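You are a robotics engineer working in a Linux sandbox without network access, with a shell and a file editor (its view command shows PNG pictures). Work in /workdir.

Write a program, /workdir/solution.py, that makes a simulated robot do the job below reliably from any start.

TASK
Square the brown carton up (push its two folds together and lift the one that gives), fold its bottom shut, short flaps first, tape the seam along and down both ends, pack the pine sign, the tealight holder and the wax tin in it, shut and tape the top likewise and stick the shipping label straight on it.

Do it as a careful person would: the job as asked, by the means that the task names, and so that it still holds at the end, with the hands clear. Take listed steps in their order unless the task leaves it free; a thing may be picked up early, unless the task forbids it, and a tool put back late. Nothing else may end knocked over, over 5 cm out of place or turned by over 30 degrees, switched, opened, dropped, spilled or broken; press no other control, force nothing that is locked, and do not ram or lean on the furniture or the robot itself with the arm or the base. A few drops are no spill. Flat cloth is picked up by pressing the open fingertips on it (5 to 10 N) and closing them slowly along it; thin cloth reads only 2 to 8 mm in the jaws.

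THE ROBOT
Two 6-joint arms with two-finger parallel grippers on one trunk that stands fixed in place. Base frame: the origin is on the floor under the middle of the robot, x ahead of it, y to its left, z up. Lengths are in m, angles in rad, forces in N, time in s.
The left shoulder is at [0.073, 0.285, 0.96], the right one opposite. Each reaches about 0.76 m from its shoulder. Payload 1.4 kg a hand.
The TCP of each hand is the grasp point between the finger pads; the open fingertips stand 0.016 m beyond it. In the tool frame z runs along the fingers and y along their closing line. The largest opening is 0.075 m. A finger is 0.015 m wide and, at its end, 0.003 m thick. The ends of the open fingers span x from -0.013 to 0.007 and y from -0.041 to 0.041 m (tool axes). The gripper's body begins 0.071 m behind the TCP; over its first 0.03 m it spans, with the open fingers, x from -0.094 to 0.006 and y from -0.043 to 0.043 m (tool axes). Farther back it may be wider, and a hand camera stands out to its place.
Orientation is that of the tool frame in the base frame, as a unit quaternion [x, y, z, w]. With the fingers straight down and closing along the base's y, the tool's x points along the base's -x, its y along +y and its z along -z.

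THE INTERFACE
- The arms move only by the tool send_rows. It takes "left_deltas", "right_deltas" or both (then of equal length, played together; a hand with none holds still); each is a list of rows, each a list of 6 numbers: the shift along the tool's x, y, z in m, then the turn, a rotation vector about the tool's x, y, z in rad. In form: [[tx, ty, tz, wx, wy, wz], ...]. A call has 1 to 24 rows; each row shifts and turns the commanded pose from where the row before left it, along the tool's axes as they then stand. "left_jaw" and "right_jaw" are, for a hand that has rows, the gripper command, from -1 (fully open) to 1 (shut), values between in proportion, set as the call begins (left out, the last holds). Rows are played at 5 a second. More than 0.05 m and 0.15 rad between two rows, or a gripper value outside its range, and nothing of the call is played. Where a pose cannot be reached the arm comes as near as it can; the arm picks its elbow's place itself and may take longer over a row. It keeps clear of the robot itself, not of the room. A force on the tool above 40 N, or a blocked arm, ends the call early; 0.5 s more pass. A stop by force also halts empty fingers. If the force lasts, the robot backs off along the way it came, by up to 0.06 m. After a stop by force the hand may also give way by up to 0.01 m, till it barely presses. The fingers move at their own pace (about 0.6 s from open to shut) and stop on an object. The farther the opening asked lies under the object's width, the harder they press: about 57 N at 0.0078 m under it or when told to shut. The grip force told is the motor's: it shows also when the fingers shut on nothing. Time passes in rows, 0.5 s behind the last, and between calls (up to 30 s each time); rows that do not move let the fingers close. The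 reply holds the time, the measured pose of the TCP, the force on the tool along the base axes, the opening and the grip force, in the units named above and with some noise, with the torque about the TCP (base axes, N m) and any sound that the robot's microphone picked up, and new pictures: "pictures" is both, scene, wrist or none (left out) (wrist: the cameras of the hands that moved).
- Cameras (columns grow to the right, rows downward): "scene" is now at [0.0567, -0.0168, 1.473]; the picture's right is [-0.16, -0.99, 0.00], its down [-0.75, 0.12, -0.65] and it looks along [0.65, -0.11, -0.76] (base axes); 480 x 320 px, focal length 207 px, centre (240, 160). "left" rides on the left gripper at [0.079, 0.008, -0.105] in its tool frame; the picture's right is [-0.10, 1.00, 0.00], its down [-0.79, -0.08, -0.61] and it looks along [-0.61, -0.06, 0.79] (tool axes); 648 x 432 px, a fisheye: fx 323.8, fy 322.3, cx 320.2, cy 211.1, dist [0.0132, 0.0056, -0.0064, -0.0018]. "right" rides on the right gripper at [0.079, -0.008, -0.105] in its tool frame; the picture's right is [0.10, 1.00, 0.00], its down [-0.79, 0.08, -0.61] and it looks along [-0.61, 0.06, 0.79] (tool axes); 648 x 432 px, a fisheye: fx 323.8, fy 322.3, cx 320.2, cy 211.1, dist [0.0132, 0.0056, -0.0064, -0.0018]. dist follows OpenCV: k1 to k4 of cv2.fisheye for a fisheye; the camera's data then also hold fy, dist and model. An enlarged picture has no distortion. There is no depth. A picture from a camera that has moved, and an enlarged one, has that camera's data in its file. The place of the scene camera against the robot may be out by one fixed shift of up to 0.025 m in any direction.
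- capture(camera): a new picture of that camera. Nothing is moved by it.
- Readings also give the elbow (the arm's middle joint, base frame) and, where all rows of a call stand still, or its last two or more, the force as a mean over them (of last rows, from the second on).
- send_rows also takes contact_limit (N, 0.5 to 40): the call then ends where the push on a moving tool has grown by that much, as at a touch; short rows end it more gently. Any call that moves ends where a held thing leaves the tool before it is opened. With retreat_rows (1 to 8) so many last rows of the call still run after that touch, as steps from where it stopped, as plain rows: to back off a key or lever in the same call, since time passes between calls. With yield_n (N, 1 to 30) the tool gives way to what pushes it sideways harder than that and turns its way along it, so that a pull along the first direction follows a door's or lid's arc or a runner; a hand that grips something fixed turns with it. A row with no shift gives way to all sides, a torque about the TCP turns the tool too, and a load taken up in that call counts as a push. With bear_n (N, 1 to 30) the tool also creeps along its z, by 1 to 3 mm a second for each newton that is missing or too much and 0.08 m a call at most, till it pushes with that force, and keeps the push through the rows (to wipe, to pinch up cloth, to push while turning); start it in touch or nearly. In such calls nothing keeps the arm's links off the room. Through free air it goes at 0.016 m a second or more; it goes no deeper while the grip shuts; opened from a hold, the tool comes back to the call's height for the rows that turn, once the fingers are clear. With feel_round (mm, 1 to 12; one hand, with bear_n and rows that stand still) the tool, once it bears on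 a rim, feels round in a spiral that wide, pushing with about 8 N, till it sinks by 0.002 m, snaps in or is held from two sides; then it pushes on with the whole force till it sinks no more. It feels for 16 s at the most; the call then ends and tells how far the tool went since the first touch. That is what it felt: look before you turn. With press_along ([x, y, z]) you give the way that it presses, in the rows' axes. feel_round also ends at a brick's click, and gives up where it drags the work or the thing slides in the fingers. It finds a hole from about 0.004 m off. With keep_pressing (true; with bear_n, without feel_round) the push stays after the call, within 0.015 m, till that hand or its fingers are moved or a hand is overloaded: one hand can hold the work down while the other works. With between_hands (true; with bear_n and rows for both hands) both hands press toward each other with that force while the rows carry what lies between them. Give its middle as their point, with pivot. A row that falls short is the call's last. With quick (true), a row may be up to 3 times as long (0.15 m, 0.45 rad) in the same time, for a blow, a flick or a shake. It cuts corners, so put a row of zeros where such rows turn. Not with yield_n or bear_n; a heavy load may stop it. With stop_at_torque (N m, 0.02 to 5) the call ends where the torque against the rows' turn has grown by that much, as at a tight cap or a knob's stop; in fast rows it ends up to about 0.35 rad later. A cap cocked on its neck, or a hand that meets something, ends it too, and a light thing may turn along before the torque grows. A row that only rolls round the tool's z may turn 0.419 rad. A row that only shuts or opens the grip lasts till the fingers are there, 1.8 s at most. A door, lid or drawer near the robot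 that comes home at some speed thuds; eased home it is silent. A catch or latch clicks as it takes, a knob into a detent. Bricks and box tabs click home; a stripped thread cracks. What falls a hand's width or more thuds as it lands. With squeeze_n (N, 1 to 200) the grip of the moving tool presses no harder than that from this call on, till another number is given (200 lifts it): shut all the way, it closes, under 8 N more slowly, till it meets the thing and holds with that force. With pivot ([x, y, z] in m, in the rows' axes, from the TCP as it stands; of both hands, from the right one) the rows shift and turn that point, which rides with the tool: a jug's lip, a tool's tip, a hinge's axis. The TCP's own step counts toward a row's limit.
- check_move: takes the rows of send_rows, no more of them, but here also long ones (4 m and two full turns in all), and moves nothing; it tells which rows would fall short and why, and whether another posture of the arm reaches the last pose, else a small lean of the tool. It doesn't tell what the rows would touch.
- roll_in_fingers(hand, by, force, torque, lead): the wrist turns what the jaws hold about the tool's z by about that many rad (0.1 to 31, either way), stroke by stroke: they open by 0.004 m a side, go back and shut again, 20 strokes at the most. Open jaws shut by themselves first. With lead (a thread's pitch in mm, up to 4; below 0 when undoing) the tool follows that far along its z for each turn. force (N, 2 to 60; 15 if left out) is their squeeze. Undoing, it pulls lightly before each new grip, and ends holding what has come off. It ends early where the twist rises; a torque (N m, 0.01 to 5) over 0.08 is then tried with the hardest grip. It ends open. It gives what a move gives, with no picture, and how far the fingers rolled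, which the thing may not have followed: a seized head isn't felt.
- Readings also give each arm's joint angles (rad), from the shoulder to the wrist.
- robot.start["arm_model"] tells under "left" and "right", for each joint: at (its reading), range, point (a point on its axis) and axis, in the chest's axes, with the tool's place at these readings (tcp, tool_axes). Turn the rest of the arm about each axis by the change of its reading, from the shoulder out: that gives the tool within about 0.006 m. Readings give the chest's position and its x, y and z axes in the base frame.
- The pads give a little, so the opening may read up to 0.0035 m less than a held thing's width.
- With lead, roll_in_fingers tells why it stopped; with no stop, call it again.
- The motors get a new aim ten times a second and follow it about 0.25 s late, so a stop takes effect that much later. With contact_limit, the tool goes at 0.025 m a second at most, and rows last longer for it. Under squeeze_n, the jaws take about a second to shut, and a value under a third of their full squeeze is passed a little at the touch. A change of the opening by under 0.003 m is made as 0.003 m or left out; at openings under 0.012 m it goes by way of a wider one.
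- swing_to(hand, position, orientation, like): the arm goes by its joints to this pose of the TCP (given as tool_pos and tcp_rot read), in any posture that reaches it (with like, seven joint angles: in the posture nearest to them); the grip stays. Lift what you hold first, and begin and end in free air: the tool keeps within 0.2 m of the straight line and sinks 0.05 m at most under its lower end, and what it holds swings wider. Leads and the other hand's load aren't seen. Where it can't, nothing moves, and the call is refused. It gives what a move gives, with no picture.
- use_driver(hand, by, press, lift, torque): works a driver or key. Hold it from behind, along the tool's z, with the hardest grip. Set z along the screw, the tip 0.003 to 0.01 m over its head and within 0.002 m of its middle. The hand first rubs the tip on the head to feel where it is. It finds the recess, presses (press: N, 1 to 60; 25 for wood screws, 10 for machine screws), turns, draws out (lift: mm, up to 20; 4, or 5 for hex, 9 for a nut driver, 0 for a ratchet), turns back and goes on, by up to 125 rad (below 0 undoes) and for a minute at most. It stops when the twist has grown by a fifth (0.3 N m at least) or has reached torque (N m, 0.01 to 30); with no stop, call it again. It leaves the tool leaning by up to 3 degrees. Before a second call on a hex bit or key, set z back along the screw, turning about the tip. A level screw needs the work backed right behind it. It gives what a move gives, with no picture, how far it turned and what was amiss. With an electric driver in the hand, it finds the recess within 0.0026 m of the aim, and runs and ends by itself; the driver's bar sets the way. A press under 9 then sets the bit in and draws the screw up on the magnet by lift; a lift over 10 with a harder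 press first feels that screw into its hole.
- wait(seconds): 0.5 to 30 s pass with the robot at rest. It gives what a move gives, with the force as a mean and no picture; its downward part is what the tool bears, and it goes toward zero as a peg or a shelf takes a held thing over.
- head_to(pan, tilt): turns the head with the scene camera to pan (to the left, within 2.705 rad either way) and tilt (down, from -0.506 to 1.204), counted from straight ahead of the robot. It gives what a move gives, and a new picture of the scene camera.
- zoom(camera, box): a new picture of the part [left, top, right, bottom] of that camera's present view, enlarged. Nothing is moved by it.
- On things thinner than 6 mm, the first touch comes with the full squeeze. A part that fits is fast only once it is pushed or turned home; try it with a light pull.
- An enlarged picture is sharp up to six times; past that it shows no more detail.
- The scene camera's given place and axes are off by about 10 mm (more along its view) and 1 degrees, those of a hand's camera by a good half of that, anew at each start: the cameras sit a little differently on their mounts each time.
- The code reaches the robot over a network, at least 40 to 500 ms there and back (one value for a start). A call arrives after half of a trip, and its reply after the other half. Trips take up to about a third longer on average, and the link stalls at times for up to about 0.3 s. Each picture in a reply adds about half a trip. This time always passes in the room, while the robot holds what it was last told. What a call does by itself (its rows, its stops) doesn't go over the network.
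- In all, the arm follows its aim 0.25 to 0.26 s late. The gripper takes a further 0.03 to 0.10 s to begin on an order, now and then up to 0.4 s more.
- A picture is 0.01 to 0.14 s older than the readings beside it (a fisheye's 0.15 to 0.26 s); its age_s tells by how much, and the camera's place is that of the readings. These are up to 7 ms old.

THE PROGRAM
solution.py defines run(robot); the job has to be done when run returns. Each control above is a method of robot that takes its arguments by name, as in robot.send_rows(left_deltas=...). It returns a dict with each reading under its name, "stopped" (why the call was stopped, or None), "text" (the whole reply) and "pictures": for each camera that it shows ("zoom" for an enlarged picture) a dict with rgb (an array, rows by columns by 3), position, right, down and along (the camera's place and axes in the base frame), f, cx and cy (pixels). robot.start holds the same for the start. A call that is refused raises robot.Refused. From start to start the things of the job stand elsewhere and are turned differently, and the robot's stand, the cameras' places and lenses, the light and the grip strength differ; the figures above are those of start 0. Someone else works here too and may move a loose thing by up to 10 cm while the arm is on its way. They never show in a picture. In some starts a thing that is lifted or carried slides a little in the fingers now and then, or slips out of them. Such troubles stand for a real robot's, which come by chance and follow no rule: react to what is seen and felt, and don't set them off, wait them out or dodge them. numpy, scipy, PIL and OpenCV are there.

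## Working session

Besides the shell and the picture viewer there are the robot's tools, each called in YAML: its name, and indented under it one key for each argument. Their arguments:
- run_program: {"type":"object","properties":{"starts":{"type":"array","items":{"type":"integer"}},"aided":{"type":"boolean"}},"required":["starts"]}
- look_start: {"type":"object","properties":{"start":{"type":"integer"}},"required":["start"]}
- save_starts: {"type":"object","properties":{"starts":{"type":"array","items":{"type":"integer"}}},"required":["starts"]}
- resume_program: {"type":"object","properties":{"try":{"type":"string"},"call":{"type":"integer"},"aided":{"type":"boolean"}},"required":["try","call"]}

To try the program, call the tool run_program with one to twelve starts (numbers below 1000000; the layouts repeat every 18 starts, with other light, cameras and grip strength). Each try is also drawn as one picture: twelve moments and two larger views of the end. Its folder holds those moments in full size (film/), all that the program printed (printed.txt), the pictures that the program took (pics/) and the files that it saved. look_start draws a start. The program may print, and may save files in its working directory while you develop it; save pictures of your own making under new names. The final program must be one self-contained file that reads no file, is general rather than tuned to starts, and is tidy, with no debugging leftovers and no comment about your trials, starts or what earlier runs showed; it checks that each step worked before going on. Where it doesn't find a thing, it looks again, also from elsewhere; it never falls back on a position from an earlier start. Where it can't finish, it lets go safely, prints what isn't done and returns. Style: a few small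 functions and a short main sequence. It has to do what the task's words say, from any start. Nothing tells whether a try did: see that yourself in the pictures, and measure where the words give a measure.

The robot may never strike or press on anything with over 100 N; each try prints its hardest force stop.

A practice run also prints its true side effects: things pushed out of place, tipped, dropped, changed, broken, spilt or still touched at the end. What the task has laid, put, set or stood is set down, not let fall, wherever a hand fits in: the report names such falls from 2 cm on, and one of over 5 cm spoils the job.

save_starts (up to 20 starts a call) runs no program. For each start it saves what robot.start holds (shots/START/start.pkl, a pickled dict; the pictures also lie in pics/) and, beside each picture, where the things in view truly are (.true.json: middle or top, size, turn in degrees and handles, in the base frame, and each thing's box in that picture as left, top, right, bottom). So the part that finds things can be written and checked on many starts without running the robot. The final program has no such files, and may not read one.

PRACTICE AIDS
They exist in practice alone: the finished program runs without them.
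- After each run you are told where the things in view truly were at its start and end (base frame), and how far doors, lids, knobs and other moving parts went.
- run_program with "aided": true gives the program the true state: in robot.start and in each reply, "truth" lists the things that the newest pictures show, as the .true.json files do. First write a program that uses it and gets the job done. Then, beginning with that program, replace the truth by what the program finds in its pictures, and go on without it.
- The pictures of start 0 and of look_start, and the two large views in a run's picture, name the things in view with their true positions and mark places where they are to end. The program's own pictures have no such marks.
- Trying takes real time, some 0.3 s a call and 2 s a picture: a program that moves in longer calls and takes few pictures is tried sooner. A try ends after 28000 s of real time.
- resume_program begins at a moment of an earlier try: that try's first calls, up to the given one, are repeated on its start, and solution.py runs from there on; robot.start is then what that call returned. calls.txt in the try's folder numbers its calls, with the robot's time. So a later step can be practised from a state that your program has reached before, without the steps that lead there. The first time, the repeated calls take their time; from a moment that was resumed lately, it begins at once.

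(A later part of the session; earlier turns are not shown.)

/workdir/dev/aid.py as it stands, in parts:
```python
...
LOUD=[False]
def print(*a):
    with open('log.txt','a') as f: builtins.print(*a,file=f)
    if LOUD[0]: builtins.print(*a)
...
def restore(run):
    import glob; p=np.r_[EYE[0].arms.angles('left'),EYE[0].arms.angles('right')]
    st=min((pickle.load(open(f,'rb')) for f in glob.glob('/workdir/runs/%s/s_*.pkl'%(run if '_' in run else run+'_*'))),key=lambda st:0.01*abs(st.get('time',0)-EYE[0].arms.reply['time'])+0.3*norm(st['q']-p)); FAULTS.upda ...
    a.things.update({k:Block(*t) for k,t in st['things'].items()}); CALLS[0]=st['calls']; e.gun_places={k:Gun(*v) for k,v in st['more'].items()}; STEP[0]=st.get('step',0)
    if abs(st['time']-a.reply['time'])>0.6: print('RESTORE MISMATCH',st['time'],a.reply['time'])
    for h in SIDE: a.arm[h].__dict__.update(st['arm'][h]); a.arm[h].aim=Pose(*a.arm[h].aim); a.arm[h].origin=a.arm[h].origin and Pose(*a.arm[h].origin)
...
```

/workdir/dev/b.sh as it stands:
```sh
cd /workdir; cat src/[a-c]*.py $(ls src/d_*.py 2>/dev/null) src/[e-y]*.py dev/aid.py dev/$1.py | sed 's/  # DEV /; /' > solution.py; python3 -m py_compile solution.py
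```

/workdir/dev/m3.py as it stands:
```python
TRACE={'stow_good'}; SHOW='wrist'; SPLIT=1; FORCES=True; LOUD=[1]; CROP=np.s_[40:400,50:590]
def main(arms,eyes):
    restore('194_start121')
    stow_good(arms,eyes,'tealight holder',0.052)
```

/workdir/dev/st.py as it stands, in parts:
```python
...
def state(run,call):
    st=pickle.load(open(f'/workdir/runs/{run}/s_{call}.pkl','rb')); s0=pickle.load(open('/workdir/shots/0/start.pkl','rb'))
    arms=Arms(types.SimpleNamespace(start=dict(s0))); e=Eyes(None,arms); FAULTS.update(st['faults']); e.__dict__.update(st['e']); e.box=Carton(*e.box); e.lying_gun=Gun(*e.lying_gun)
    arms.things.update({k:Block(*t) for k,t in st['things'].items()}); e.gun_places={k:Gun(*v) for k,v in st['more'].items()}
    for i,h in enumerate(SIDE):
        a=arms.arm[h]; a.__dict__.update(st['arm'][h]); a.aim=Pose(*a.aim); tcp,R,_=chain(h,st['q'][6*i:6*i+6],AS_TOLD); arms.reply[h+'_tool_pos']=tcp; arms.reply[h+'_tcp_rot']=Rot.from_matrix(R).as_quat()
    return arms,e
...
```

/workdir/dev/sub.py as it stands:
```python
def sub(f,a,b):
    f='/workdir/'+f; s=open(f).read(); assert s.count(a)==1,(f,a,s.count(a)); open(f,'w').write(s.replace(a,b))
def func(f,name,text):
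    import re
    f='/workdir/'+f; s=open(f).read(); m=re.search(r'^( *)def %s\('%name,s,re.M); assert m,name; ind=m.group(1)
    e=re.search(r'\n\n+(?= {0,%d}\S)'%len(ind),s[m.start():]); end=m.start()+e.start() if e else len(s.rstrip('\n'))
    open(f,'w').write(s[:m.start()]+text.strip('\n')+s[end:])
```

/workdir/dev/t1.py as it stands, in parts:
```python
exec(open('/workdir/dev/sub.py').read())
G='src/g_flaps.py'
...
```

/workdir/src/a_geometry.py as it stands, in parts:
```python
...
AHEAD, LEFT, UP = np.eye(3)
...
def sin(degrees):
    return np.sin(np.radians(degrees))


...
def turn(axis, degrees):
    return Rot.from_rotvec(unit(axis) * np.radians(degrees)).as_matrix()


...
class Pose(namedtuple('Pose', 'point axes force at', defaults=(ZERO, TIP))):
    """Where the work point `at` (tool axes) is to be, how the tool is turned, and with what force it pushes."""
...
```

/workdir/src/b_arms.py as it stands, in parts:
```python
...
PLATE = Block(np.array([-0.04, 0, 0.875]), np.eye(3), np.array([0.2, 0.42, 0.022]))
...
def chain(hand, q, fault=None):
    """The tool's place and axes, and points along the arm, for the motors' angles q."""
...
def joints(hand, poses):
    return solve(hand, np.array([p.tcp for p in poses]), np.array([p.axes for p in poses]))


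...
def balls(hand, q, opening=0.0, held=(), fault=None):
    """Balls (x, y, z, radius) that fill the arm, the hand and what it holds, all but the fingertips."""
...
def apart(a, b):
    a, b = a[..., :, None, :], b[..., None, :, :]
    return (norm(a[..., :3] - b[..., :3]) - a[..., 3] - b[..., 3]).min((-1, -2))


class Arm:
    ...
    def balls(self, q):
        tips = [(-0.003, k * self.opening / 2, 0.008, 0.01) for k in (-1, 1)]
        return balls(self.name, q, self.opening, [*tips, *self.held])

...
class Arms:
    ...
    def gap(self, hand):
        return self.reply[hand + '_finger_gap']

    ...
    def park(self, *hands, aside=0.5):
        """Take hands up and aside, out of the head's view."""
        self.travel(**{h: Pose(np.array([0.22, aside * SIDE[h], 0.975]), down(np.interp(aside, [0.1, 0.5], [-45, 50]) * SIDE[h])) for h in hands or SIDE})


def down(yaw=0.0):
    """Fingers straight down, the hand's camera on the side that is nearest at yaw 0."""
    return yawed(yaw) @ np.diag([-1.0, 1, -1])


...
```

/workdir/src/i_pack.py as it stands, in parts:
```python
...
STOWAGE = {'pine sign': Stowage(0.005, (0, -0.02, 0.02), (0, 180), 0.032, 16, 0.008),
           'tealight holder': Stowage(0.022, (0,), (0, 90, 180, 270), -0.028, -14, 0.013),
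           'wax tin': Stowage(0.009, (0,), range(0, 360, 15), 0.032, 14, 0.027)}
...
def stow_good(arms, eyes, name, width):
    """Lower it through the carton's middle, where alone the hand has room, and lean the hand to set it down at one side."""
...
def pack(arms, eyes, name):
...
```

View /workdir/pics/a.png

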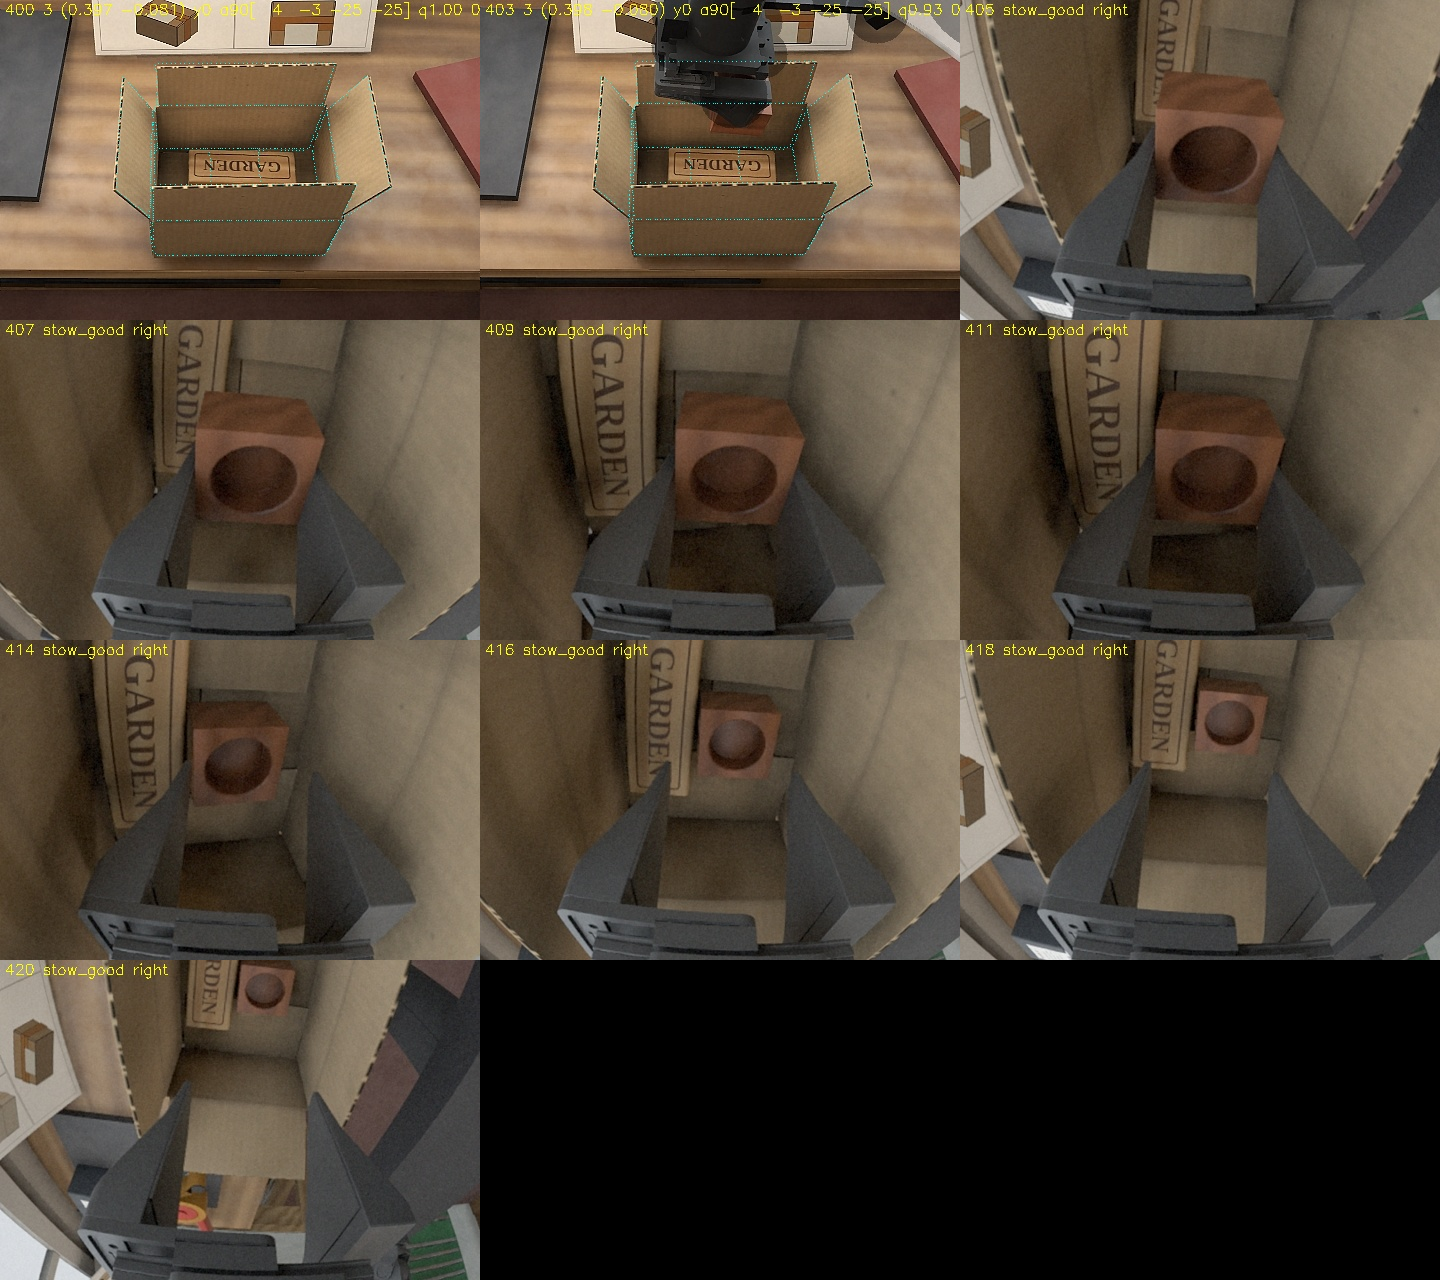

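```bash
cd /workdir && python3 - <<'P'
exec(open('/workdir/dev/sub.py').read())
sub('src/i_pack.py',"(0, 90, 180, 270), -0.028, -14, 0.013)","(0, 90, 180, 270), -0.028, -20, 0.011)")
open('dev/m3.py','w').write('''TRACE={'stow_good'}; SHOW='none'; SPLIT=1; FORCES=True; LOUD=[1]
def main(arms,eyes):
    restore('194_start121')
    stow_good(arms,eyes,'tealight holder',0.052)
    arms.park('right')
    pack(arms,eyes,'wax tin')
''')
P
sh dev/b.sh m3
```

```text
(no output)
```

resume_program:
  try: "194_start121"
  call: 399
  aided: true

```text
start 121: the program ran to its end; ended at 910 s after 42 calls; force stops 0; side effects: none; picture: runs/198_start121/film.png
truly, at the start (base frame, m): pine sign middle [0.571, -0.465, 0.764], turned -73.0 degrees; brown carton inside top [0.408, 0.0, 0.818], turned -80.0 degrees; tealight holder middle [0.469, -0.545, 0.775], turned -79.0 degrees; wax tin middle [0.443, -0.451, 0.769], turned -75.0 degrees; shipping label middle [0.629, 0.382, 0.83], turned -92.0 degrees; brown carton back bottom flap middle [0.391, -0.155, 0.751], turned to 0.0 degrees (shut 90.0, open 0.0); brown carton left bottom flap middle [0.363, 0.023, 0.748], turned to 0.0 degrees (shut 90.0, open 0.0); brown carton front bottom flap middle [0.365, -0.008, 0.742], turned to 0.0 degrees (shut 90.0, open 0.0); brown carton back wall middle [0.478, -0.14, 0.751], turned to 178.0 degrees (shut 90.0, open 0.0); brown carton left wall middle [0.447, 0.037, 0.748], turned to 2.0 degrees (shut 90.0, open 0.0); brown carton back top flap middle [0.566, -0.125, 0.751], turned to 0.0 degrees (shut 90.0, open 0.0); brown carton left top flap middle [0.531, 0.052, 0.748], turned to 0.0 degrees (shut 90.0, open 0.0); brown carton front top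 flap middle [0.54, 0.023, 0.742], turned to 0.0 degrees (shut 90.0, open 0.0); red work board middle [0.504, -0.484, 0.747], turned -75.0 degrees; red tape gun middle [0.553, 0.245, 0.784], turned -2.0 degrees; carton leaflet middle [0.741, -0.085, 0.873], turned -89.0 degrees
truly, at the end (base frame, m): brown carton middle [0.477, -0.083, 0.792], turned -88.0 degrees; pine sign middle [0.449, -0.088, 0.757], turned 91.0 degrees; brown carton inside top [0.4, -0.085, 0.748], turned -88.0 degrees; tealight holder middle [0.375, -0.086, 0.764], turned 91.0 degrees; wax tin middle [0.425, -0.087, 0.789], turned 95.0 degrees; shipping label middle [0.629, 0.382, 0.83], turned -92.0 degrees; red tape gun middle [0.462, 0.417, 0.784], turned -79.0 degrees; brown carton right top flap middle [0.403, -0.206, 0.873], turned to -26.7 degrees (shut 90.0, open 0.0); red work board middle [0.504, -0.484, 0.747], turned -75.0 degrees; brown carton right wall middle [0.403, -0.189, 0.793], turned to 92.2 degrees (shut 90.0, open 0.0); brown carton back top flap middle [0.324, -0.081, 0.881], turned to 1.1 degrees (shut 90.0, open 0.0)
truly, parts that move: brown carton back bottom flap turns from 90 (shut) to 0 (open) degrees: 0 at the start, 0 to 0 on the way, 0 at the end; brown carton left bottom flap turns from 90 (shut) to 0 (open) degrees: 0 at the start, 0 to 90 on the way, 89.9 at the end; brown carton front bottom flap turns from 90 (shut) to 0 (open) degrees: 0 at the start, 0 to 90.3 on the way, 90.3 at the end; brown carton back wall turns from 90 (shut) to 0 (open) degrees: 178 at the start, 87.8 to 178 on the way, 87.8 at the end; brown carton left wall turns from 90 (shut) to 0 (open) degrees: 2 at the start, 2 to 92.2 on the way, 92.2 at the end; brown carton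 back top flap turns from 90 (shut) to 0 (open) degrees: 0 at the start, 0 to 1.1 on the way, 1.1 at the end; brown carton left top flap turns from 90 (shut) to 0 (open) degrees: 0 at the start, -26.5 to 0 on the way, -26.5 at the end; brown carton front top flap turns from 90 (shut) to 0 (open) degrees: 0 at the start, -3.6 to 0 on the way, -1.4 at the end
 825 #399 > stow_good
 825 #400 BOX 3 (0.397 -0.080) y0 a90[  4  -3 -25 -25] ?
 837 #404  .stow_ R(-1 1 -2)F(1 0 2)
 839 #405  .stow_ R(0 -1 -4)F(0 1 3)
 841 #406  .stow_ R(-3 -2 -5)F(-9 -6 0)
     #407 the right forearm leant on something, up to 9 N
 843 #407  .stow_ R(-17 -9 -10)F(4 3 6)
 843 #407 set (-17 -9 -10)
     #408 the right forearm leant on something, up to 9 N
     #409 the right forearm leant on something, up to 8 N
 846 #409  .stow_ R(-3 -2 -5)F(-7 -5 -1)
 848 #410  .stow_ R(6 2 9)F(8 6 1)
 849 #411  .stow_ R(2 1 8)F(0 0 -3)
 851 #412  .stow_ R(0 1 8)F(-1 1 -5)
 859 #414 > pick_good
 873 #424 > stow_good
 884 #429  .stow_ R(2 1 -10)F(2 0 3)
 886 #430  .stow_ R(1 -1 -11)F(2 -1 3)
 888 #431  .stow_ R(-1 3 -9)F(4 3 3)
 890 #432  .stow_ R(-11 0 -17)F(-2 -3 8)
 890 #432 set (-11 0 -17)
 894 #434  .stow_ R(-3 0 2)F(0 -1 -4)
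 895 #435  .stow_ R(-5 -6 -4)F(-8 -6 -1)
 896 #436  .stow_ R(0 -4 3)F(-1 -1 -3)
 899 #437  .stow_ R(-1 -5 5)F(0 1 -4)
[('pine', '(52 -7 17)', 0), ('teal', '(-22 -5 24)', 0), ('wax ', '(28 -6 49)', 21)]
```

```bash
cd /workdir && cat dev/st.py | head -30; cat > /tmp/q.py <<'P'
exec(open('/workdir/dev/st.py').read())
arms,eyes=state('194_start121',399)
box=eyes.box
for tilt in (-8,-14,-20):
  for yaw in (90,):
    axes = box.axes @ turn(LEFT, -tilt) @ down(yaw)
    p=Pose(box.foot + -0.028*box.across + (0.013+0.022+0.026*sin(abs(tilt)))*UP, axes)
    q,m=joints('right',[p]); print(tilt,q[0].round(2),m.round(2))
    tcp,ax,pts=chain('right',q[0]); print(np.round(pts,3), tcp.round(3))
    b=balls('right',q[0],0.052); print('self',apart(b[3:10],b[11:]), 'plate', (PLATE.gap(b[:,:3])-b[:,3]).min())
print(box)
P
python3 /tmp/q.py; grep -h "leant" runs/194_start*/log.txt | cut -c1-100 | head -40
```

```text
exec(open('/workdir/dev/off.py').read())
import types
def state(run,call):
    st=pickle.load(open(f'/workdir/runs/{run}/s_{call}.pkl','rb')); s0=pickle.load(open('/workdir/shots/0/start.pkl','rb'))
    arms=Arms(types.SimpleNamespace(start=dict(s0))); e=Eyes(None,arms); FAULTS.update(st['faults']); e.__dict__.update(st['e']); e.box=Carton(*e.box); e.lying_gun=Gun(*e.lying_gun)
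    arms.things.update({k:Block(*t) for k,t in st['things'].items()}); e.gun_places={k:Gun(*v) for k,v in st['more'].items()}
    for i,h in enumerate(SIDE):
        a=arms.arm[h]; a.__dict__.update(st['arm'][h]); a.aim=Pose(*a.aim); tcp,R,_=chain(h,st['q'][6*i:6*i+6],AS_TOLD); arms.reply[h+'_tool_pos']=tcp; arms.reply[h+'_tcp_rot']=Rot.from_matrix(R).as_quat()
    return arms,e
def why(arms,hand,poses,ignore=('carton',),opening=0):
    q,m=joints(hand,poses); b=balls(hand,q,opening,arms.arm[hand].held); lim=np.minimum(q-LOW,HIGH-q).min(0); n=balls(hand,q,opening,fault=AS_TOLD)
    out={'J%d'%(lim.argmin()+1):lim.min()/6,'reach':m.min()/6+1e-6,'table':(b[...,2]-TABLE-b[...,3]).min(),'plate':(PLATE.gap(b[...,:3])-b[...,3]).min(),'nplate':(PLATE.gap(n[...,:3])-n[...,3]).min(),'self':apart(b[...,:2,:],b[...,11:,:]).min()}
    out.update({n:(t.gap(b[...,:3])-b[...,3]).min() for n,t in arms.things.items() if n not in ignore}); k=min(out,key=out.get); return '%s %.0f'%(k[:6],1000*out[k])
def to_faces(box,b):
    F=box.faces(); d=b[...,None,:3]-F[:,0]; u=np.clip((d*F[:,1]).sum(-1)/(F[:,1]**2).sum(-1),0,1); v=np.clip((d*F[:,2]).sum(-1)/(F[:,2]**2).sum(-1),0,1)
    return norm(d-u[...,None]*F[:,1]-v[...,None]*F[:,2])-b[...,None,3]
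-8 [ 0.68  0.78  1.56  0.89  0.08 -0.86] [0.65]
[[ 0.087 -0.288  0.971]
 [ 0.231 -0.172  1.159]
 [ 0.264 -0.146  1.202]
 [ 0.401 -0.034  1.033]
 [ 0.395 -0.04   0.959]] [ 0.372 -0.084  0.794]
self 0.007199246463613203 plate 0.10698148474825803
-14 [ 0.65  0.86  1.42  1.04  0.13 -0.9 ] [0.5]
[[ 0.088 -0.288  0.971]
 [ 0.246 -0.167  1.144]
 [ 0.277 -0.144  1.19 ]
 [ 0.425 -0.031  1.031]
 [ 0.414 -0.039  0.958]] [ 0.374 -0.084  0.797]
self 0.007197869535434033 plate 0.10097811072833457
-20 [ 0.63  0.95  1.27  1.19  0.19 -0.94] [0.35]
[[ 0.088 -0.289  0.971]
 [ 0.261 -0.163  1.125]
 [ 0.29  -0.142  1.173]
 [ 0.449 -0.027  1.026]
 [ 0.432 -0.039  0.955]] [ 0.375 -0.084  0.799]
self 0.007195999434420626 plate 0.09354260138012976
Carton(foot=array([ 0.398, -0.081,  0.74 ]), yaw=np.float64(0.3072926589563137), turns=3, skew=np.float64(90.00004298585095), flaps=(np.float64(3.6126289783093486), np.float64(-3.192517297503268), np.float64(-25.000003848284432), np.float64(-24.9999932178293)), taped=False)
     #419 the right forearm leant on something, up to 4 N
     #420 the right forearm leant on something, up to 5 N
     #421 the right forearm leant on something, up to 5 N
     #411 the right forearm leant on something, up to 7 N
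     #412 the right forearm leant on something, up to 6 N
     #413 the right forearm leant on something, up to 6 N
     #444 the right forearm leant on something, up to 4 N
     #445 the right forearm leant on something, up to 4 N
     #446 the right forearm leant on something, up to 4 N
     #422 the right forearm leant on something, up to 5 N
     #423 the right forearm leant on something, up to 5 N
     #407 the right forearm leant on something, up to 4 N
     #408 the right forearm leant on something, up to 4 N
     #434 the right forearm leant on something, up to 4 N
     #435 the right forearm leant on something, up to 5 N
```

```bash
cd /workdir && python3 - <<'P'
exec(open('/workdir/dev/sub.py').read())
sub('src/i_pack.py',"(0, 90, 180, 270), -0.028, -20, 0.011)","(0, 90, 180, 270), -0.028, -9, 0.013)")
P
sh dev/b.sh m3
```

```text
(no output)
```

resume_program:
  try: "194_start121"
  call: 399
  aided: true

```text
start 121: the program ran to its end; ended at 911 s after 42 calls; force stops 0; side effects: none; picture: runs/199_start121/film.png
truly, at the start (base frame, m): pine sign middle [0.571, -0.465, 0.764], turned -73.0 degrees; brown carton inside top [0.408, 0.0, 0.818], turned -80.0 degrees; tealight holder middle [0.469, -0.545, 0.775], turned -79.0 degrees; wax tin middle [0.443, -0.451, 0.769], turned -75.0 degrees; shipping label middle [0.629, 0.382, 0.83], turned -92.0 degrees; brown carton back bottom flap middle [0.391, -0.155, 0.751], turned to 0.0 degrees (shut 90.0, open 0.0); brown carton left bottom flap middle [0.363, 0.023, 0.748], turned to 0.0 degrees (shut 90.0, open 0.0); brown carton front bottom flap middle [0.365, -0.008, 0.742], turned to 0.0 degrees (shut 90.0, open 0.0); brown carton back wall middle [0.478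, -0.14, 0.751], turned to 178.0 degrees (shut 90.0, open 0.0); brown carton left wall middle [0.447, 0.037, 0.748], turned to 2.0 degrees (shut 90.0, open 0.0); brown carton back top flap middle [0.566, -0.125, 0.751], turned to 0.0 degrees (shut 90.0, open 0.0); brown carton left top flap middle [0.531, 0.052, 0.748], turned to 0.0 degrees (shut 90.0, open 0.0); brown carton front top flap middle [0.54, 0.023, 0.742], turned to 0.0 degrees (shut 90.0, open 0.0); red work board middle [0.504, -0.484, 0.747], turned -75.0 degrees; red tape gun middle [0.553, 0.245, 0.784], turned -2.0 degrees; carton leaflet middle [0.741, -0.085, 0.873], turned -89.0 degrees
truly, at the end (base frame, m): brown carton middle [0.474, -0.082, 0.792], turned -89.0 degrees; pine sign middle [0.435, -0.087, 0.757], turned 88.0 degrees; brown carton inside top [0.397, -0.084, 0.748], turned -89.0 degrees; tealight holder middle [0.361, -0.083, 0.764], turned 90.0 degrees; wax tin middle [0.428, -0.084, 0.78], turned 88.0 degrees; shipping label middle [0.629, 0.382, 0.83], turned -92.0 degrees; red tape gun middle [0.462, 0.417, 0.784], turned -79.0 degrees; brown carton right top flap middle [0.399, -0.205, 0.873], turned to -26.6 degrees (shut 90.0, open 0.0); red work board middle [0.504, -0.484, 0.747], turned -75.0 degrees; brown carton right wall middle [0.399, -0.188, 0.792], turned to 92.2 degrees (shut 90.0, open 0.0); brown carton back top flap middle [0.321, -0.079, 0.881], turned to 1.1 degrees (shut 90.0, open 0.0)
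truly, parts that move: brown carton back bottom flap turns from 90 (shut) to 0 (open) degrees: 0 at the start, 0 to 0 on the way, 0 at the end; brown carton left bottom flap turns from 90 (shut) to 0 (open) degrees: 0 at the start, 0 to 90 on the way, 90 at the end; brown carton front bottom flap turns from 90 (shut) to 0 (open) degrees: 0 at the start, 0 to 90.3 on the way, 90.3 at the end; brown carton back wall turns from 90 (shut) to 0 (open) degrees: 178 at the start, 87.8 to 178 on the way, 87.8 at the end; brown carton left wall turns from 90 (shut) to 0 (open) degrees: 2 at the start, 2 to 92.2 on the way, 92.2 at the end; brown carton back top flap turns from 90 (shut) to 0 (open) degrees: 0 at the start, 0 to 1.1 on the way, 1.1 at the end; brown carton left top flap turns from 90 (shut) to 0 (open) degrees: 0 at the start, -26.5 to 0 on the way, -26.5 at the end; brown carton front top flap turns from 90 (shut) to 0 (open) degrees: 0 at the start, -2.1 to 0 on the way, -1.4 at the end
 825 #399 > stow_good
 825 #400 BOX 3 (0.397 -0.080) y0 a90[  4  -3 -25 -25] ?
 837 #404  .stow_ R(-1 2 -2)F(1 -1 2)
 839 #405  .stow_ R(-1 0 -5)F(1 0 3)
 841 #406  .stow_ R(-1 0 -3)F(0 1 2)
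 843 #407  .stow_ R(-4 -2 -4)F(1 1 4)
 843 #407 set (-4 -2 -4)
 846 #409  .stow_ R(2 1 8)F(0 1 -4)
 848 #410  .stow_ R(2 1 7)F(1 0 -3)
 849 #411  .stow_ R(0 -1 7)F(0 0 -4)
 851 #412  .stow_ R(-1 -1 7)F(-1 1 -4)
 860 #414 > pick_good
 873 #424 > stow_good
 884 #429  .stow_ R(2 2 -9)F(1 0 2)
 886 #430  .stow_ R(1 -2 -10)F(0 0 3)
 888 #431  .stow_ R(0 2 -7)F(2 2 2)
 890 #432  .stow_ R(-3 2 -6)F(0 0 4)
 890 #432 set (-3 2 -6)
 894 #434  .stow_ R(-2 0 2)F(0 -1 -4)
 895 #435  .stow_ R(-6 -6 -5)F(-8 -5 0)
 896 #436  .stow_ R(-1 -3 3)F(-1 0 -4)
 899 #437  .stow_ R(-1 -3 4)F(-1 0 -4)
[('pine', '(37 -7 17)', 0), ('teal', '(-37 -3 24)', 0), ('wax ', '(30 -4 40)', 0)]
```

```bash
cd /workdir && sh dev/b.sh m1 && cp -r src src_bak199
```

```text
(no output)
```

run_program:
  starts: [115,120,122,123,127,128,129,130,131,132,133,134]
  aided: true

```text
start 115: the program ran to its end; ended at 1323 s after 761 calls; force stops 1, the hardest at 40 N; side effects: none; picture: runs/200_start115/film.png
truly, at the start (base frame, m): pine sign middle [0.495, -0.566, 0.764], turned 175.0 degrees; brown carton inside top [0.409, -0.025, 0.818], turned -86.0 degrees; tealight holder middle [0.461, -0.44, 0.775], turned 169.0 degrees; wax tin middle [0.558, -0.453, 0.769], turned 173.0 degrees; shipping label middle [0.563, 0.333, 0.83], turned -93.0 degrees; brown carton back bottom flap middle [0.375, -0.177, 0.751], turned to 0.0 degrees (shut 90.0, open 0.0); brown carton left bottom flap middle [0.367, 0.003, 0.748], turned to 0.0 degrees (shut 90.0, open 0.0); brown carton front bottom flap middle [0.365, -0.028, 0.742], turned to 0.0 degrees (shut 90.0, open 0.0); brown carton back wall middle [0.464, -0.171, 0.751], turned to 178.0 degrees (shut 90.0, open 0.0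); brown carton left wall middle [0.452, 0.008, 0.748], turned to 2.0 degrees (shut 90.0, open 0.0); brown carton back top flap middle [0.553, -0.166, 0.751], turned to 0.0 degrees (shut 90.0, open 0.0); brown carton left top flap middle [0.537, 0.014, 0.748], turned to 0.0 degrees (shut 90.0, open 0.0); red tape gun middle [0.484, 0.197, 0.784], turned -3.0 degrees; brown carton front top flap middle [0.543, -0.016, 0.742], turned to 0.0 degrees (shut 90.0, open 0.0); black work board middle [0.494, 0.264, 0.747], turned -93.0 degrees; red work board middle [0.504, -0.496, 0.747], turned 173.0 degrees
truly, at the end (base frame, m): brown carton middle [0.482, -0.034, 0.792], turned -101.0 degrees; shipping label middle [0.375, -0.027, 0.845], turned 170.0 degrees; red work board middle [0.504, -0.496, 0.747], turned 173.0 degrees; black work board middle [0.494, 0.264, 0.747], turned -93.0 degrees
truly, parts that move: brown carton back bottom flap turns from 90 (shut) to 0 (open) degrees: 0 at the start, -11 to 90.4 on the way, 90 at the end; brown carton left bottom flap turns from 90 (shut) to 0 (open) degrees: 0 at the start, -43.9 to 168.3 on the way, 89.7 at the end; brown carton front bottom flap turns from 90 (shut) to 0 (open) degrees: 0 at the start, 0 to 90.3 on the way, 90 at the end; brown carton back wall turns from 90 (shut) to 0 (open) degrees: 178 at the start, 45 to 178 on the way, 92.5 at the end; brown carton left wall turns from 90 (shut) to 0 (open) degrees: 2 at the start, 2 to 135 on the way, 87.5 at the end; brown carton back top flap turns from 90 (shut) to 0 (open) degrees: 0 at the start, 0 to 90.4 on the way, 90.2 at the end; brown carton left top flap turns from 90 (shut) to 0 (open) degrees: 0 at the start, -69 to 159.6 on the way, 90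 at the end; brown carton front top flap turns from 90 (shut) to 0 (open) degrees: 0 at the start, -6.3 to 90.4 on the way, 90.3 at the end
#137 T square_up>push_folds>push>play>play: the arm was stopped: stopped in row 8 (right hand): the force on the tool passed its limit at 40 N (the readin
#438 T pack>pick_good>play>play: the arm was stopped: stopped in row 4 (right hand): the held thing left the tool; the commanded pose is now th
DONE to step 16 #760

start 120: the program ran to its end; ended at 1206 s after 669 calls; force stops 0; side effects: none; picture: runs/200_start120/film.png
truly, at the start (base frame, m): pine sign middle [0.435, -0.473, 0.764], turned 84.0 degrees; brown carton inside top [0.381, -0.047, 0.818], turned -86.0 degrees; tealight holder middle [0.561, -0.439, 0.775], turned 78.0 degrees; wax tin middle [0.548, -0.537, 0.769], turned 82.0 degrees; shipping label middle [0.562, 0.39, 0.83], turned -100.0 degrees; brown carton left bottom flap middle [0.338, -0.02, 0.748], turned to 0.0 degrees (shut 90.0, open 0.0); brown carton front bottom flap middle [0.337, -0.051, 0.742], turned to 0.0 degrees (shut 90.0, open 0.0); brown carton left wall middle [0.423, -0.014, 0.748], turned to 2.0 degrees (shut 90.0, open 0.0); brown carton left top flap middle [0.508, -0.008, 0.748], turned to 0.0 degrees (shut 90.0, open 0.0); brown carton back bottom flap middle [0.347, -0.2, 0.751], turned to 0.0 degrees (shut 90.0, open 0.0); brown carton front top flap middle [0.514, -0.038, 0.742], turned to 0.0 degrees (shut 90.0, open 0.0); red tape gun middle [0.468, 0.264, 0.784], turned -10.0 degrees; red work board middle [0.505, -0.482, 0.747], turned 82.0 degrees; brown carton back wall middle [0.436, -0.194, 0.751], turned to 178.0 degrees (shut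 90.0, open 0.0); brown carton right bottom flap middle [0.353, -0.23, 0.744], turned to -0.0 degrees (shut 90.0, open 0.0); black work board middle [0.486, 0.33, 0.747], turned -100.0 degrees
truly, at the end (base frame, m): brown carton middle [0.452, -0.014, 0.792], turned -117.0 degrees; shipping label middle [0.357, 0.025, 0.845], turned 153.0 degrees; red work board middle [0.505, -0.482, 0.747], turned 82.0 degrees; black work board middle [0.486, 0.33, 0.747], turned -100.0 degrees; red tape gun middle [0.472, 0.265, 0.784], turned -9.0 degrees
truly, parts that move: brown carton left bottom flap turns from 90 (shut) to 0 (open) degrees: 0 at the start, -44.8 to 172 on the way, 89.7 at the end; brown carton front bottom flap turns from 90 (shut) to 0 (open) degrees: 0 at the start, 0 to 90.6 on the way, 90 at the end; brown carton left wall turns from 90 (shut) to 0 (open) degrees: 2 at the start, 2 to 135 on the way, 91.7 at the end; brown carton left top flap turns from 90 (shut) to 0 (open) degrees: 0 at the start, -69.8 to 172 on the way, 92.9 at the end; brown carton back bottom flap turns from 90 (shut) to 0 (open) degrees: 0 at the start, -11.9 to 90.6 on the way, 90 at the end; brown carton front top flap turns from 90 (shut) to 0 (open) degrees: 0 at the start, -2 to 90.6 on the way, 90.6 at the end; brown carton back wall turns from 90 (shut) to 0 (open) degrees: 178 at the start, 45 to 178 on the way, 88.3 at the end; brown carton right bottom flap turns from 90 (shut) to 0 (open) degrees: -0 at the start, -44 to 172 on the way, 89.7 at the end
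#439 T pack>pick_good: the wax tin is not between the fingers
DONE to step 16 #668

start 122: the program ran to its end; ended at 1086 s after 576 calls; force stops 0; side effects: none; picture: runs/200_start122/film.png
truly, at the start (base frame, m): pine sign middle [0.267, -0.421, 0.764], turned 57.0 degrees; brown carton inside top [0.285, -0.005, 0.818], turned -90.0 degrees; tealight holder middle [0.394, -0.45, 0.775], turned 51.0 degrees; wax tin middle [0.337, -0.53, 0.769], turned 55.0 degrees; shipping label middle [0.405, 0.357, 0.83], turned -90.0 degrees; brown carton left bottom flap middle [0.245, 0.025, 0.748], turned to 0.0 degrees (shut 90.0, open 0.0); brown carton left wall middle [0.33, 0.025, 0.748], turned to 2.0 degrees (shut 90.0, open 0.0); brown carton front bottom flap middle [0.241, -0.005, 0.742], turned to 0.0 degrees (shut 90.0, open 0.0); brown carton right bottom flap middle [0.245, -0.185, 0.744], turned to -0.0 degrees (shut 90.0, open 0.0); brown carton back bottom flap middle [0.241, -0.155, 0.751], turned to 0.0 degrees (shut 90.0, open 0.0); brown carton back wall middle [0.33, -0.155, 0.751], turned to 178.0 degrees (shut 90.0, open 0.0); brown carton left top flap middle [0.415, 0.025, 0.748], turned to 0.0 degrees (shut 90.0, open 0.0); brown carton front top flap middle [0.419, -0.005, 0.742], turned to 0.0 degrees (shut 90.0, open 0.0); red work board middle [0.324, -0.462, 0.747], turned 55.0 degrees; brown carton back top flap middle [0.419, -0.155, 0.751], turned to 0.0 degrees (shut 90.0, open 0.0); red tape gun middle [0.334, 0.217, 0.784], turned 0.0 degrees
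truly, at the end (base frame, m): brown carton middle [0.432, -0.051, 0.792], turned -118.0 degrees; tealight holder middle [0.333, 0.001, 0.763], turned 60.0 degrees; wax tin middle [0.394, -0.027, 0.78], turned 61.0 degrees; shipping label middle [0.405, 0.357, 0.83], turned -90.0 degrees; red tape gun middle [0.273, 0.349, 0.802], turned -65.0 degrees; red work board middle [0.325, -0.463, 0.747], turned 55.0 degrees; label feeder middle [0.431, 0.357, 0.792], turned -90.0 degrees; black work board middle [0.34, 0.285, 0.747], turned -90.0 degrees
truly, parts that move: brown carton left bottom flap turns from 90 (shut) to 0 (open) degrees: 0 at the start, -44 to 172 on the way, 89.8 at the end; brown carton left wall turns from 90 (shut) to 0 (open) degrees: 2 at the start, 2 to 135 on the way, 91.4 at the end; brown carton front bottom flap turns from 90 (shut) to 0 (open) degrees: 0 at the start, -1.5 to 90.7 on the way, 90 at the end; brown carton right bottom flap turns from 90 (shut) to 0 (open) degrees: -0 at the start, -44 to 172 on the way, 89.7 at the end; brown carton back bottom flap turns from 90 (shut) to 0 (open) degrees: 0 at the start, -9.7 to 90.6 on the way, 90 at the end; brown carton back wall turns from 90 (shut) to 0 (open) degrees: 178 at the start, 45 to 178 on the way, 88.6 at the end; brown carton left top flap turns from 90 (shut) to 0 (open) degrees: 0 at the start, -69.6 to 172 on the way, 93.4 at the end; brown carton front top flap turns from 90 (shut) to 0 (open) degrees: 0 at the start, -3.1 to 90.6 on the way, 90.6 at the end
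#375 T pack>pick_good>play>play: the arm was stopped: stopped in row 4 (right hand): the held thing left the tool; the commanded pose is now th
#562 T seal>put_gun>set_down>play>play: the arm was stopped: stopped in row 1 (left hand): the arm was blocked (arm near the robot's body); the comman
#574 T take_stock>gun>gun: the tape gun is not found
FAILED step 13 #575

start 123: the program ran to its end; ended at 1190 s after 539 calls; force stops 0; side effects: tape gun is still touched; picture: runs/200_start123/film.png
truly, at the start (base frame, m): pine sign middle [0.345, -0.432, 0.764], turned 2.0 degrees; brown carton inside top [0.26, -0.012, 0.818], turned -92.0 degrees; tealight holder middle [0.395, -0.552, 0.775], turned -4.0 degrees; wax tin middle [0.297, -0.551, 0.769], turned 0.0 degrees; shipping label middle [0.42, 0.341, 0.83], turned -89.0 degrees; brown carton left wall middle [0.306, 0.016, 0.748], turned to 2.0 degrees (shut 90.0, open 0.0); brown carton left bottom flap middle [0.221, 0.019, 0.748], turned to 0.0 degrees (shut 90.0, open 0.0); brown carton front bottom flap middle [0.216, -0.011, 0.742], turned to 0.0 degrees (shut 90.0, open 0.0); brown carton left top flap middle [0.391, 0.013, 0.748], turned to 0.0 degrees (shut 90.0, open 0.0); brown carton front top flap middle [0.394, -0.017, 0.742], turned to 0.0 degrees (shut 90.0, open 0.0); brown carton back wall middle [0.299, -0.164, 0.751], turned to 178.0 degrees (shut 90.0, open 0.0); brown carton back bottom flap middle [0.211, -0.16, 0.751], turned to 0.0 degrees (shut 90.0, open 0.0); brown carton right bottom flap middle [0.213, -0.191, 0.744], turned to -0.0 degrees (shut 90.0, open 0.0); brown carton back top flap middle [0.388, -0.167, 0.751], turned to 0.0 degrees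 (shut 90.0, open 0.0); red work board middle [0.345, -0.502, 0.747], turned 0.0 degrees; red tape gun middle [0.351, 0.2, 0.784], turned 1.0 degrees
truly, at the end (base frame, m): brown carton middle [0.408, -0.061, 0.792], turned -119.0 degrees; pine sign middle [0.37, -0.044, 0.757], turned 59.0 degrees; tealight holder middle [0.308, -0.01, 0.765], turned 57.0 degrees; wax tin middle [0.371, -0.041, 0.78], turned 59.0 degrees; shipping label middle [0.42, 0.341, 0.83], turned -89.0 degrees; red work board middle [0.345, -0.501, 0.747], turned 0.0 degrees; label feeder middle [0.446, 0.342, 0.792], turned -89.0 degrees; black work board middle [0.356, 0.268, 0.747], turned -89.0 degrees; red tape gun middle [0.215, -0.168, 0.82], turned -20.0 degrees; brown carton right wall middle [0.289, -0.116, 0.792], turned to 90.7 degrees (shut 90.0, open 0.0); brown carton right top flap middle [0.308, -0.083, 0.834], turned to 98.0 degrees (shut 90.0, open 0.0)
truly, parts that move: brown carton left wall turns from 90 (shut) to 0 (open) degrees: 2 at the start, 2 to 135.1 on the way, 90.7 at the end; brown carton left bottom flap turns from 90 (shut) to 0 (open) degrees: 0 at the start, -44.3 to 172 on the way, 89.9 at the end; brown carton front bottom flap turns from 90 (shut) to 0 (open) degrees: 0 at the start, 0 to 90.7 on the way, 90 at the end; brown carton left top flap turns from 90 (shut) to 0 (open) degrees: 0 at the start, -70 to 172 on the way, 94.9 at the end; brown carton front top flap turns from 90 (shut) to 0 (open) degrees: 0 at the start, -2.2 to 90.7 on the way, 90.4 at the end; brown carton back wall turns from 90 (shut) to 0 (open) degrees: 178 at the start, 45 to 178 on the way, 89.3 at the end; brown carton back bottom flap turns from 90 (shut)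 to 0 (open) degrees: 0 at the start, -6.5 to 90.7 on the way, 90 at the end; brown carton right bottom flap turns from 90 (shut) to 0 (open) degrees: -0 at the start, -46 to 172 on the way, 89.7 at the end
#525 T seal>run_strip><genexpr>>take_hold>roll>play>play: the arm was stopped: stopped in row 5 (left hand): the held thing left the tool; the commanded pose is now the
#537 T take_stock>gun>gun: the tape gun is not found
FAILED step 13 #538

start 127: the program ran to its end; ended at 1363 s after 664 calls; force stops 0; side effects: none; picture: runs/200_start127/film.png
truly, at the start (base frame, m): pine sign middle [0.591, -0.479, 0.764], turned -143.0 degrees; brown carton inside top [0.385, 0.045, 0.818], turned -90.0 degrees; tealight holder middle [0.481, -0.409, 0.775], turned -149.0 degrees; wax tin middle [0.562, -0.354, 0.769], turned -145.0 degrees; shipping label middle [0.505, 0.407, 0.83], turned -90.0 degrees; brown carton left bottom flap middle [0.345, 0.075, 0.748], turned to 0.0 degrees (shut 90.0, open 0.0); brown carton front bottom flap middle [0.341, 0.045, 0.742], turned to 0.0 degrees (shut 90.0, open 0.0); brown carton left wall middle [0.43, 0.075, 0.748], turned to 2.0 degrees (shut 90.0, open 0.0); red tape gun middle [0.434, 0.267, 0.784], turned 0.0 degrees; brown carton left top flap middle [0.515, 0.075, 0.748], turned to 0.0 degrees (shut 90.0, open 0.0); brown carton back bottom flap middle [0.341, -0.105, 0.751], turned to 0.0 degrees (shut 90.0, open 0.0); brown carton front top flap middle [0.519, 0.045, 0.742], turned to 0.0 degrees (shut 90.0, open 0.0); brown carton back wall middle [0.43, -0.105, 0.751], turned to 178.0 degrees (shut 90.0, open 0.0); black work board middle [0.44, 0.335, 0.747], turned -90.0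 degrees; brown carton right bottom flap middle [0.345, -0.135, 0.744], turned to -0.0 degrees (shut 90.0, open 0.0); brown carton right wall middle [0.43, -0.135, 0.744], turned to 2.0 degrees (shut 90.0, open 0.0)
truly, at the end (base frame, m): brown carton middle [0.466, 0.025, 0.792], turned -98.0 degrees; shipping label middle [0.365, 0.03, 0.845], turned 171.0 degrees; black work board middle [0.44, 0.335, 0.747], turned -90.0 degrees; label feeder middle [0.532, 0.407, 0.792], turned -90.0 degrees; red tape gun middle [0.435, 0.269, 0.784], turned 0.0 degrees; red work board middle [0.551, -0.422, 0.747], turned -145.0 degrees; brown carton left wall middle [0.405, 0.141, 0.792], turned to 89.7 degrees (shut 90.0, open 0.0)
truly, parts that move: brown carton left bottom flap turns from 90 (shut) to 0 (open) degrees: 0 at the start, -44.7 to 172 on the way, 89.7 at the end; brown carton front bottom flap turns from 90 (shut) to 0 (open) degrees: 0 at the start, -0.7 to 90.9 on the way, 90.1 at the end; brown carton left wall turns from 90 (shut) to 0 (open) degrees: 2 at the start, 2 to 135 on the way, 89.7 at the end; brown carton left top flap turns from 90 (shut) to 0 (open) degrees: 0 at the start, -69.7 to 172 on the way, 95.8 at the end; brown carton back bottom flap turns from 90 (shut) to 0 (open) degrees: 0 at the start, -13 to 90.9 on the way, 90 at the end; brown carton front top flap turns from 90 (shut) to 0 (open) degrees: 0 at the start, -6.2 to 90.8 on the way, 90.7 at the end; brown carton back wall turns from 90 (shut) to 0 (open) degrees: 178 at the start, 45 to 178 on the way, 90.3 at the end; brown carton right bottom flap turns from 90 (shut) to 0 (open) degrees: -0 at the start, -45.1 to 172 on the way, 89.7 at the end
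DONE to step 16 #663

start 128: the program ran to its end; ended at 1171 s after 645 calls; force stops 0; side effects: none; picture: runs/200_start128/film.png
truly, at the start (base frame, m): brown carton middle [0.426, -0.121, 0.742], turned -82.0 degrees; pine sign middle [0.388, -0.5, 0.764], turned 94.0 degrees; brown carton inside top [0.382, -0.127, 0.818], turned -82.0 degrees; tealight holder middle [0.507, -0.446, 0.775], turned 88.0 degrees; wax tin middle [0.509, -0.544, 0.769], turned 92.0 degrees; shipping label middle [0.559, 0.344, 0.83], turned -91.0 degrees; brown carton left bottom flap middle [0.338, -0.103, 0.748], turned to 0.0 degrees (shut 90.0, open 0.0); brown carton front bottom flap middle [0.338, -0.133, 0.742], turned to 0.0 degrees (shut 90.0, open 0.0); brown carton left wall middle [0.422, -0.091, 0.748], turned to 2.0 degrees (shut 90.0, open 0.0); brown carton left top flap middle [0.506, -0.079, 0.748], turned to 0.0 degrees (shut 90.0, open 0.0); red work board middle [0.458, -0.498, 0.747], turned 92.0 degrees; brown carton right bottom flap middle [0.367, -0.311, 0.744], turned to -0.0 degrees (shut 90.0, open 0.0); red tape gun middle [0.485, 0.205, 0.784], turned -1.0 degrees; brown carton back bottom flap middle [0.359, -0.282, 0.751], turned to 0.0 degrees (shut 90.0, open 0.0); brown carton back wall middle [0.447, -0.269, 0.751], turned to 178.0 degrees (shut 90.0, open 0.0); black work board middle [0.493, 0.273, 0.747], turned -91.0 degrees
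truly, at the end (base frame, m): brown carton middle [0.458, -0.033, 0.792], turned -98.0 degrees; shipping label middle [0.353, -0.017, 0.845], turned 172.0 degrees; red work board middle [0.458, -0.498, 0.747], turned 92.0 degrees; black work board middle [0.493, 0.273, 0.747], turned -91.0 degrees; label feeder middle [0.585, 0.344, 0.792], turned -91.0 degrees
truly, parts that move: brown carton left bottom flap turns from 90 (shut) to 0 (open) degrees: 0 at the start, -43.8 to 172 on the way, 89.7 at the end; brown carton front bottom flap turns from 90 (shut) to 0 (open) degrees: 0 at the start, 0 to 90.6 on the way, 90 at the end; brown carton left wall turns from 90 (shut) to 0 (open) degrees: 2 at the start, 2 to 135 on the way, 91.7 at the end; brown carton left top flap turns from 90 (shut) to 0 (open) degrees: 0 at the start, -69.6 to 172 on the way, 92.3 at the end; brown carton right bottom flap turns from 90 (shut) to 0 (open) degrees: -0 at the start, -44.1 to 172 on the way, 89.7 at the end; brown carton back bottom flap turns from 90 (shut) to 0 (open) degrees: 0 at the start, -11.2 to 90.6 on the way, 90 at the end; brown carton back wall turns from 90 (shut) to 0 (open) degrees: 178 at the start, 45 to 178 on the way, 88.3 at the end; brown carton back top flap turns from 90 (shut) to 0 (open) degrees: 0 at the start, 0 to 90.5 on the way, 90.3 at the end
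DONE to step 16 #644

start 129: the program ran to its end; ended at 1031 s after 559 calls; force stops 0; side effects: tape gun is still touched; order carton front top is still touched; picture: runs/200_start129/film.png
truly, at the start (base frame, m): brown carton middle [0.393, 0.065, 0.742], turned -96.0 degrees; pine sign middle [0.528, -0.335, 0.764], turned -68.0 degrees; brown carton inside top [0.348, 0.069, 0.818], turned -96.0 degrees; tealight holder middle [0.433, -0.423, 0.775], turned -74.0 degrees; wax tin middle [0.399, -0.331, 0.769], turned -70.0 degrees; shipping label middle [0.569, 0.494, 0.83], turned -93.0 degrees; brown carton back bottom flap middle [0.289, -0.076, 0.751], turned to 0.0 degrees (shut 90.0, open 0.0); brown carton back wall middle [0.378, -0.085, 0.751], turned to 178.0 degrees (shut 90.0, open 0.0); brown carton back top flap middle [0.466, -0.093, 0.751], turned to 0.0 degrees (shut 90.0, open 0.0); brown carton front bottom flap middle [0.304, 0.073, 0.742], turned to 0.0 degrees (shut 90.0, open 0.0); red tape gun middle [0.491, 0.358, 0.784], turned -3.0 degrees; black work board middle [0.501, 0.426, 0.747], turned -93.0 degrees; red work board middle [0.463, -0.359, 0.747], turned -70.0 degrees; brown carton left bottom flap middle [0.311, 0.103, 0.748], turned to 0.0 degrees (shut 90.0, open 0.0); brown carton left wall middle [0.396, 0.095, 0.748], turned to 2.0 degrees (shut 90.0, open 0.0); brown carton front top flap middle [0.481, 0.056, 0.742], turned to 0.0 degrees (shut 90.0, open 0.0)
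truly, at the end (base frame, m): brown carton middle [0.504, -0.012, 0.792], turned -164.0 degrees; pine sign middle [0.486, 0.035, 0.757], turned 13.0 degrees; brown carton inside top [0.483, 0.062, 0.748], turned -164.0 degrees; tealight holder middle [0.469, 0.099, 0.764], turned 16.0 degrees; wax tin middle [0.49, 0.034, 0.78], turned 1.0 degrees; shipping label middle [0.569, 0.494, 0.83], turned -93.0 degrees; red tape gun middle [0.322, -0.125, 0.959], turned -126.0 degrees; brown carton right top flap middle [0.417, 0.044, 0.835], turned to 96.6 degrees (shut 90.0, open 0.0); brown carton front top flap middle [0.494, 0.025, 0.843], turned to 90.3 degrees (shut 90.0, open 0.0); brown carton right wall middle [0.38, 0.033, 0.792], turned to 89.8 degrees (shut 90.0, open 0.0); brown carton back top flap middle [0.472, 0.099, 0.843], turned to 90.3 degrees (shut 90.0, open 0.0); brown carton front bottom flap middle [0.494, 0.025, 0.742], turned to 90.0 degrees (shut 90.0, open 0.0); brown carton left top flap middle [0.549, 0.081, 0.837], turned to 92.7 degrees (shut 90.0, open 0.0); brown carton back bottom flap middle [0.472, 0.1, 0.742], turned to 90.0 degrees (shut 90.0, open 0.0); brown carton back wall middle [0.462, 0.136, 0.793], turned to 90.2 degrees (shut 90.0, open 0.0); brown carton left bottom flap middle [0.549, 0.081, 0.745], turned to 89.7 degrees (shut 90.0, open 0.0)
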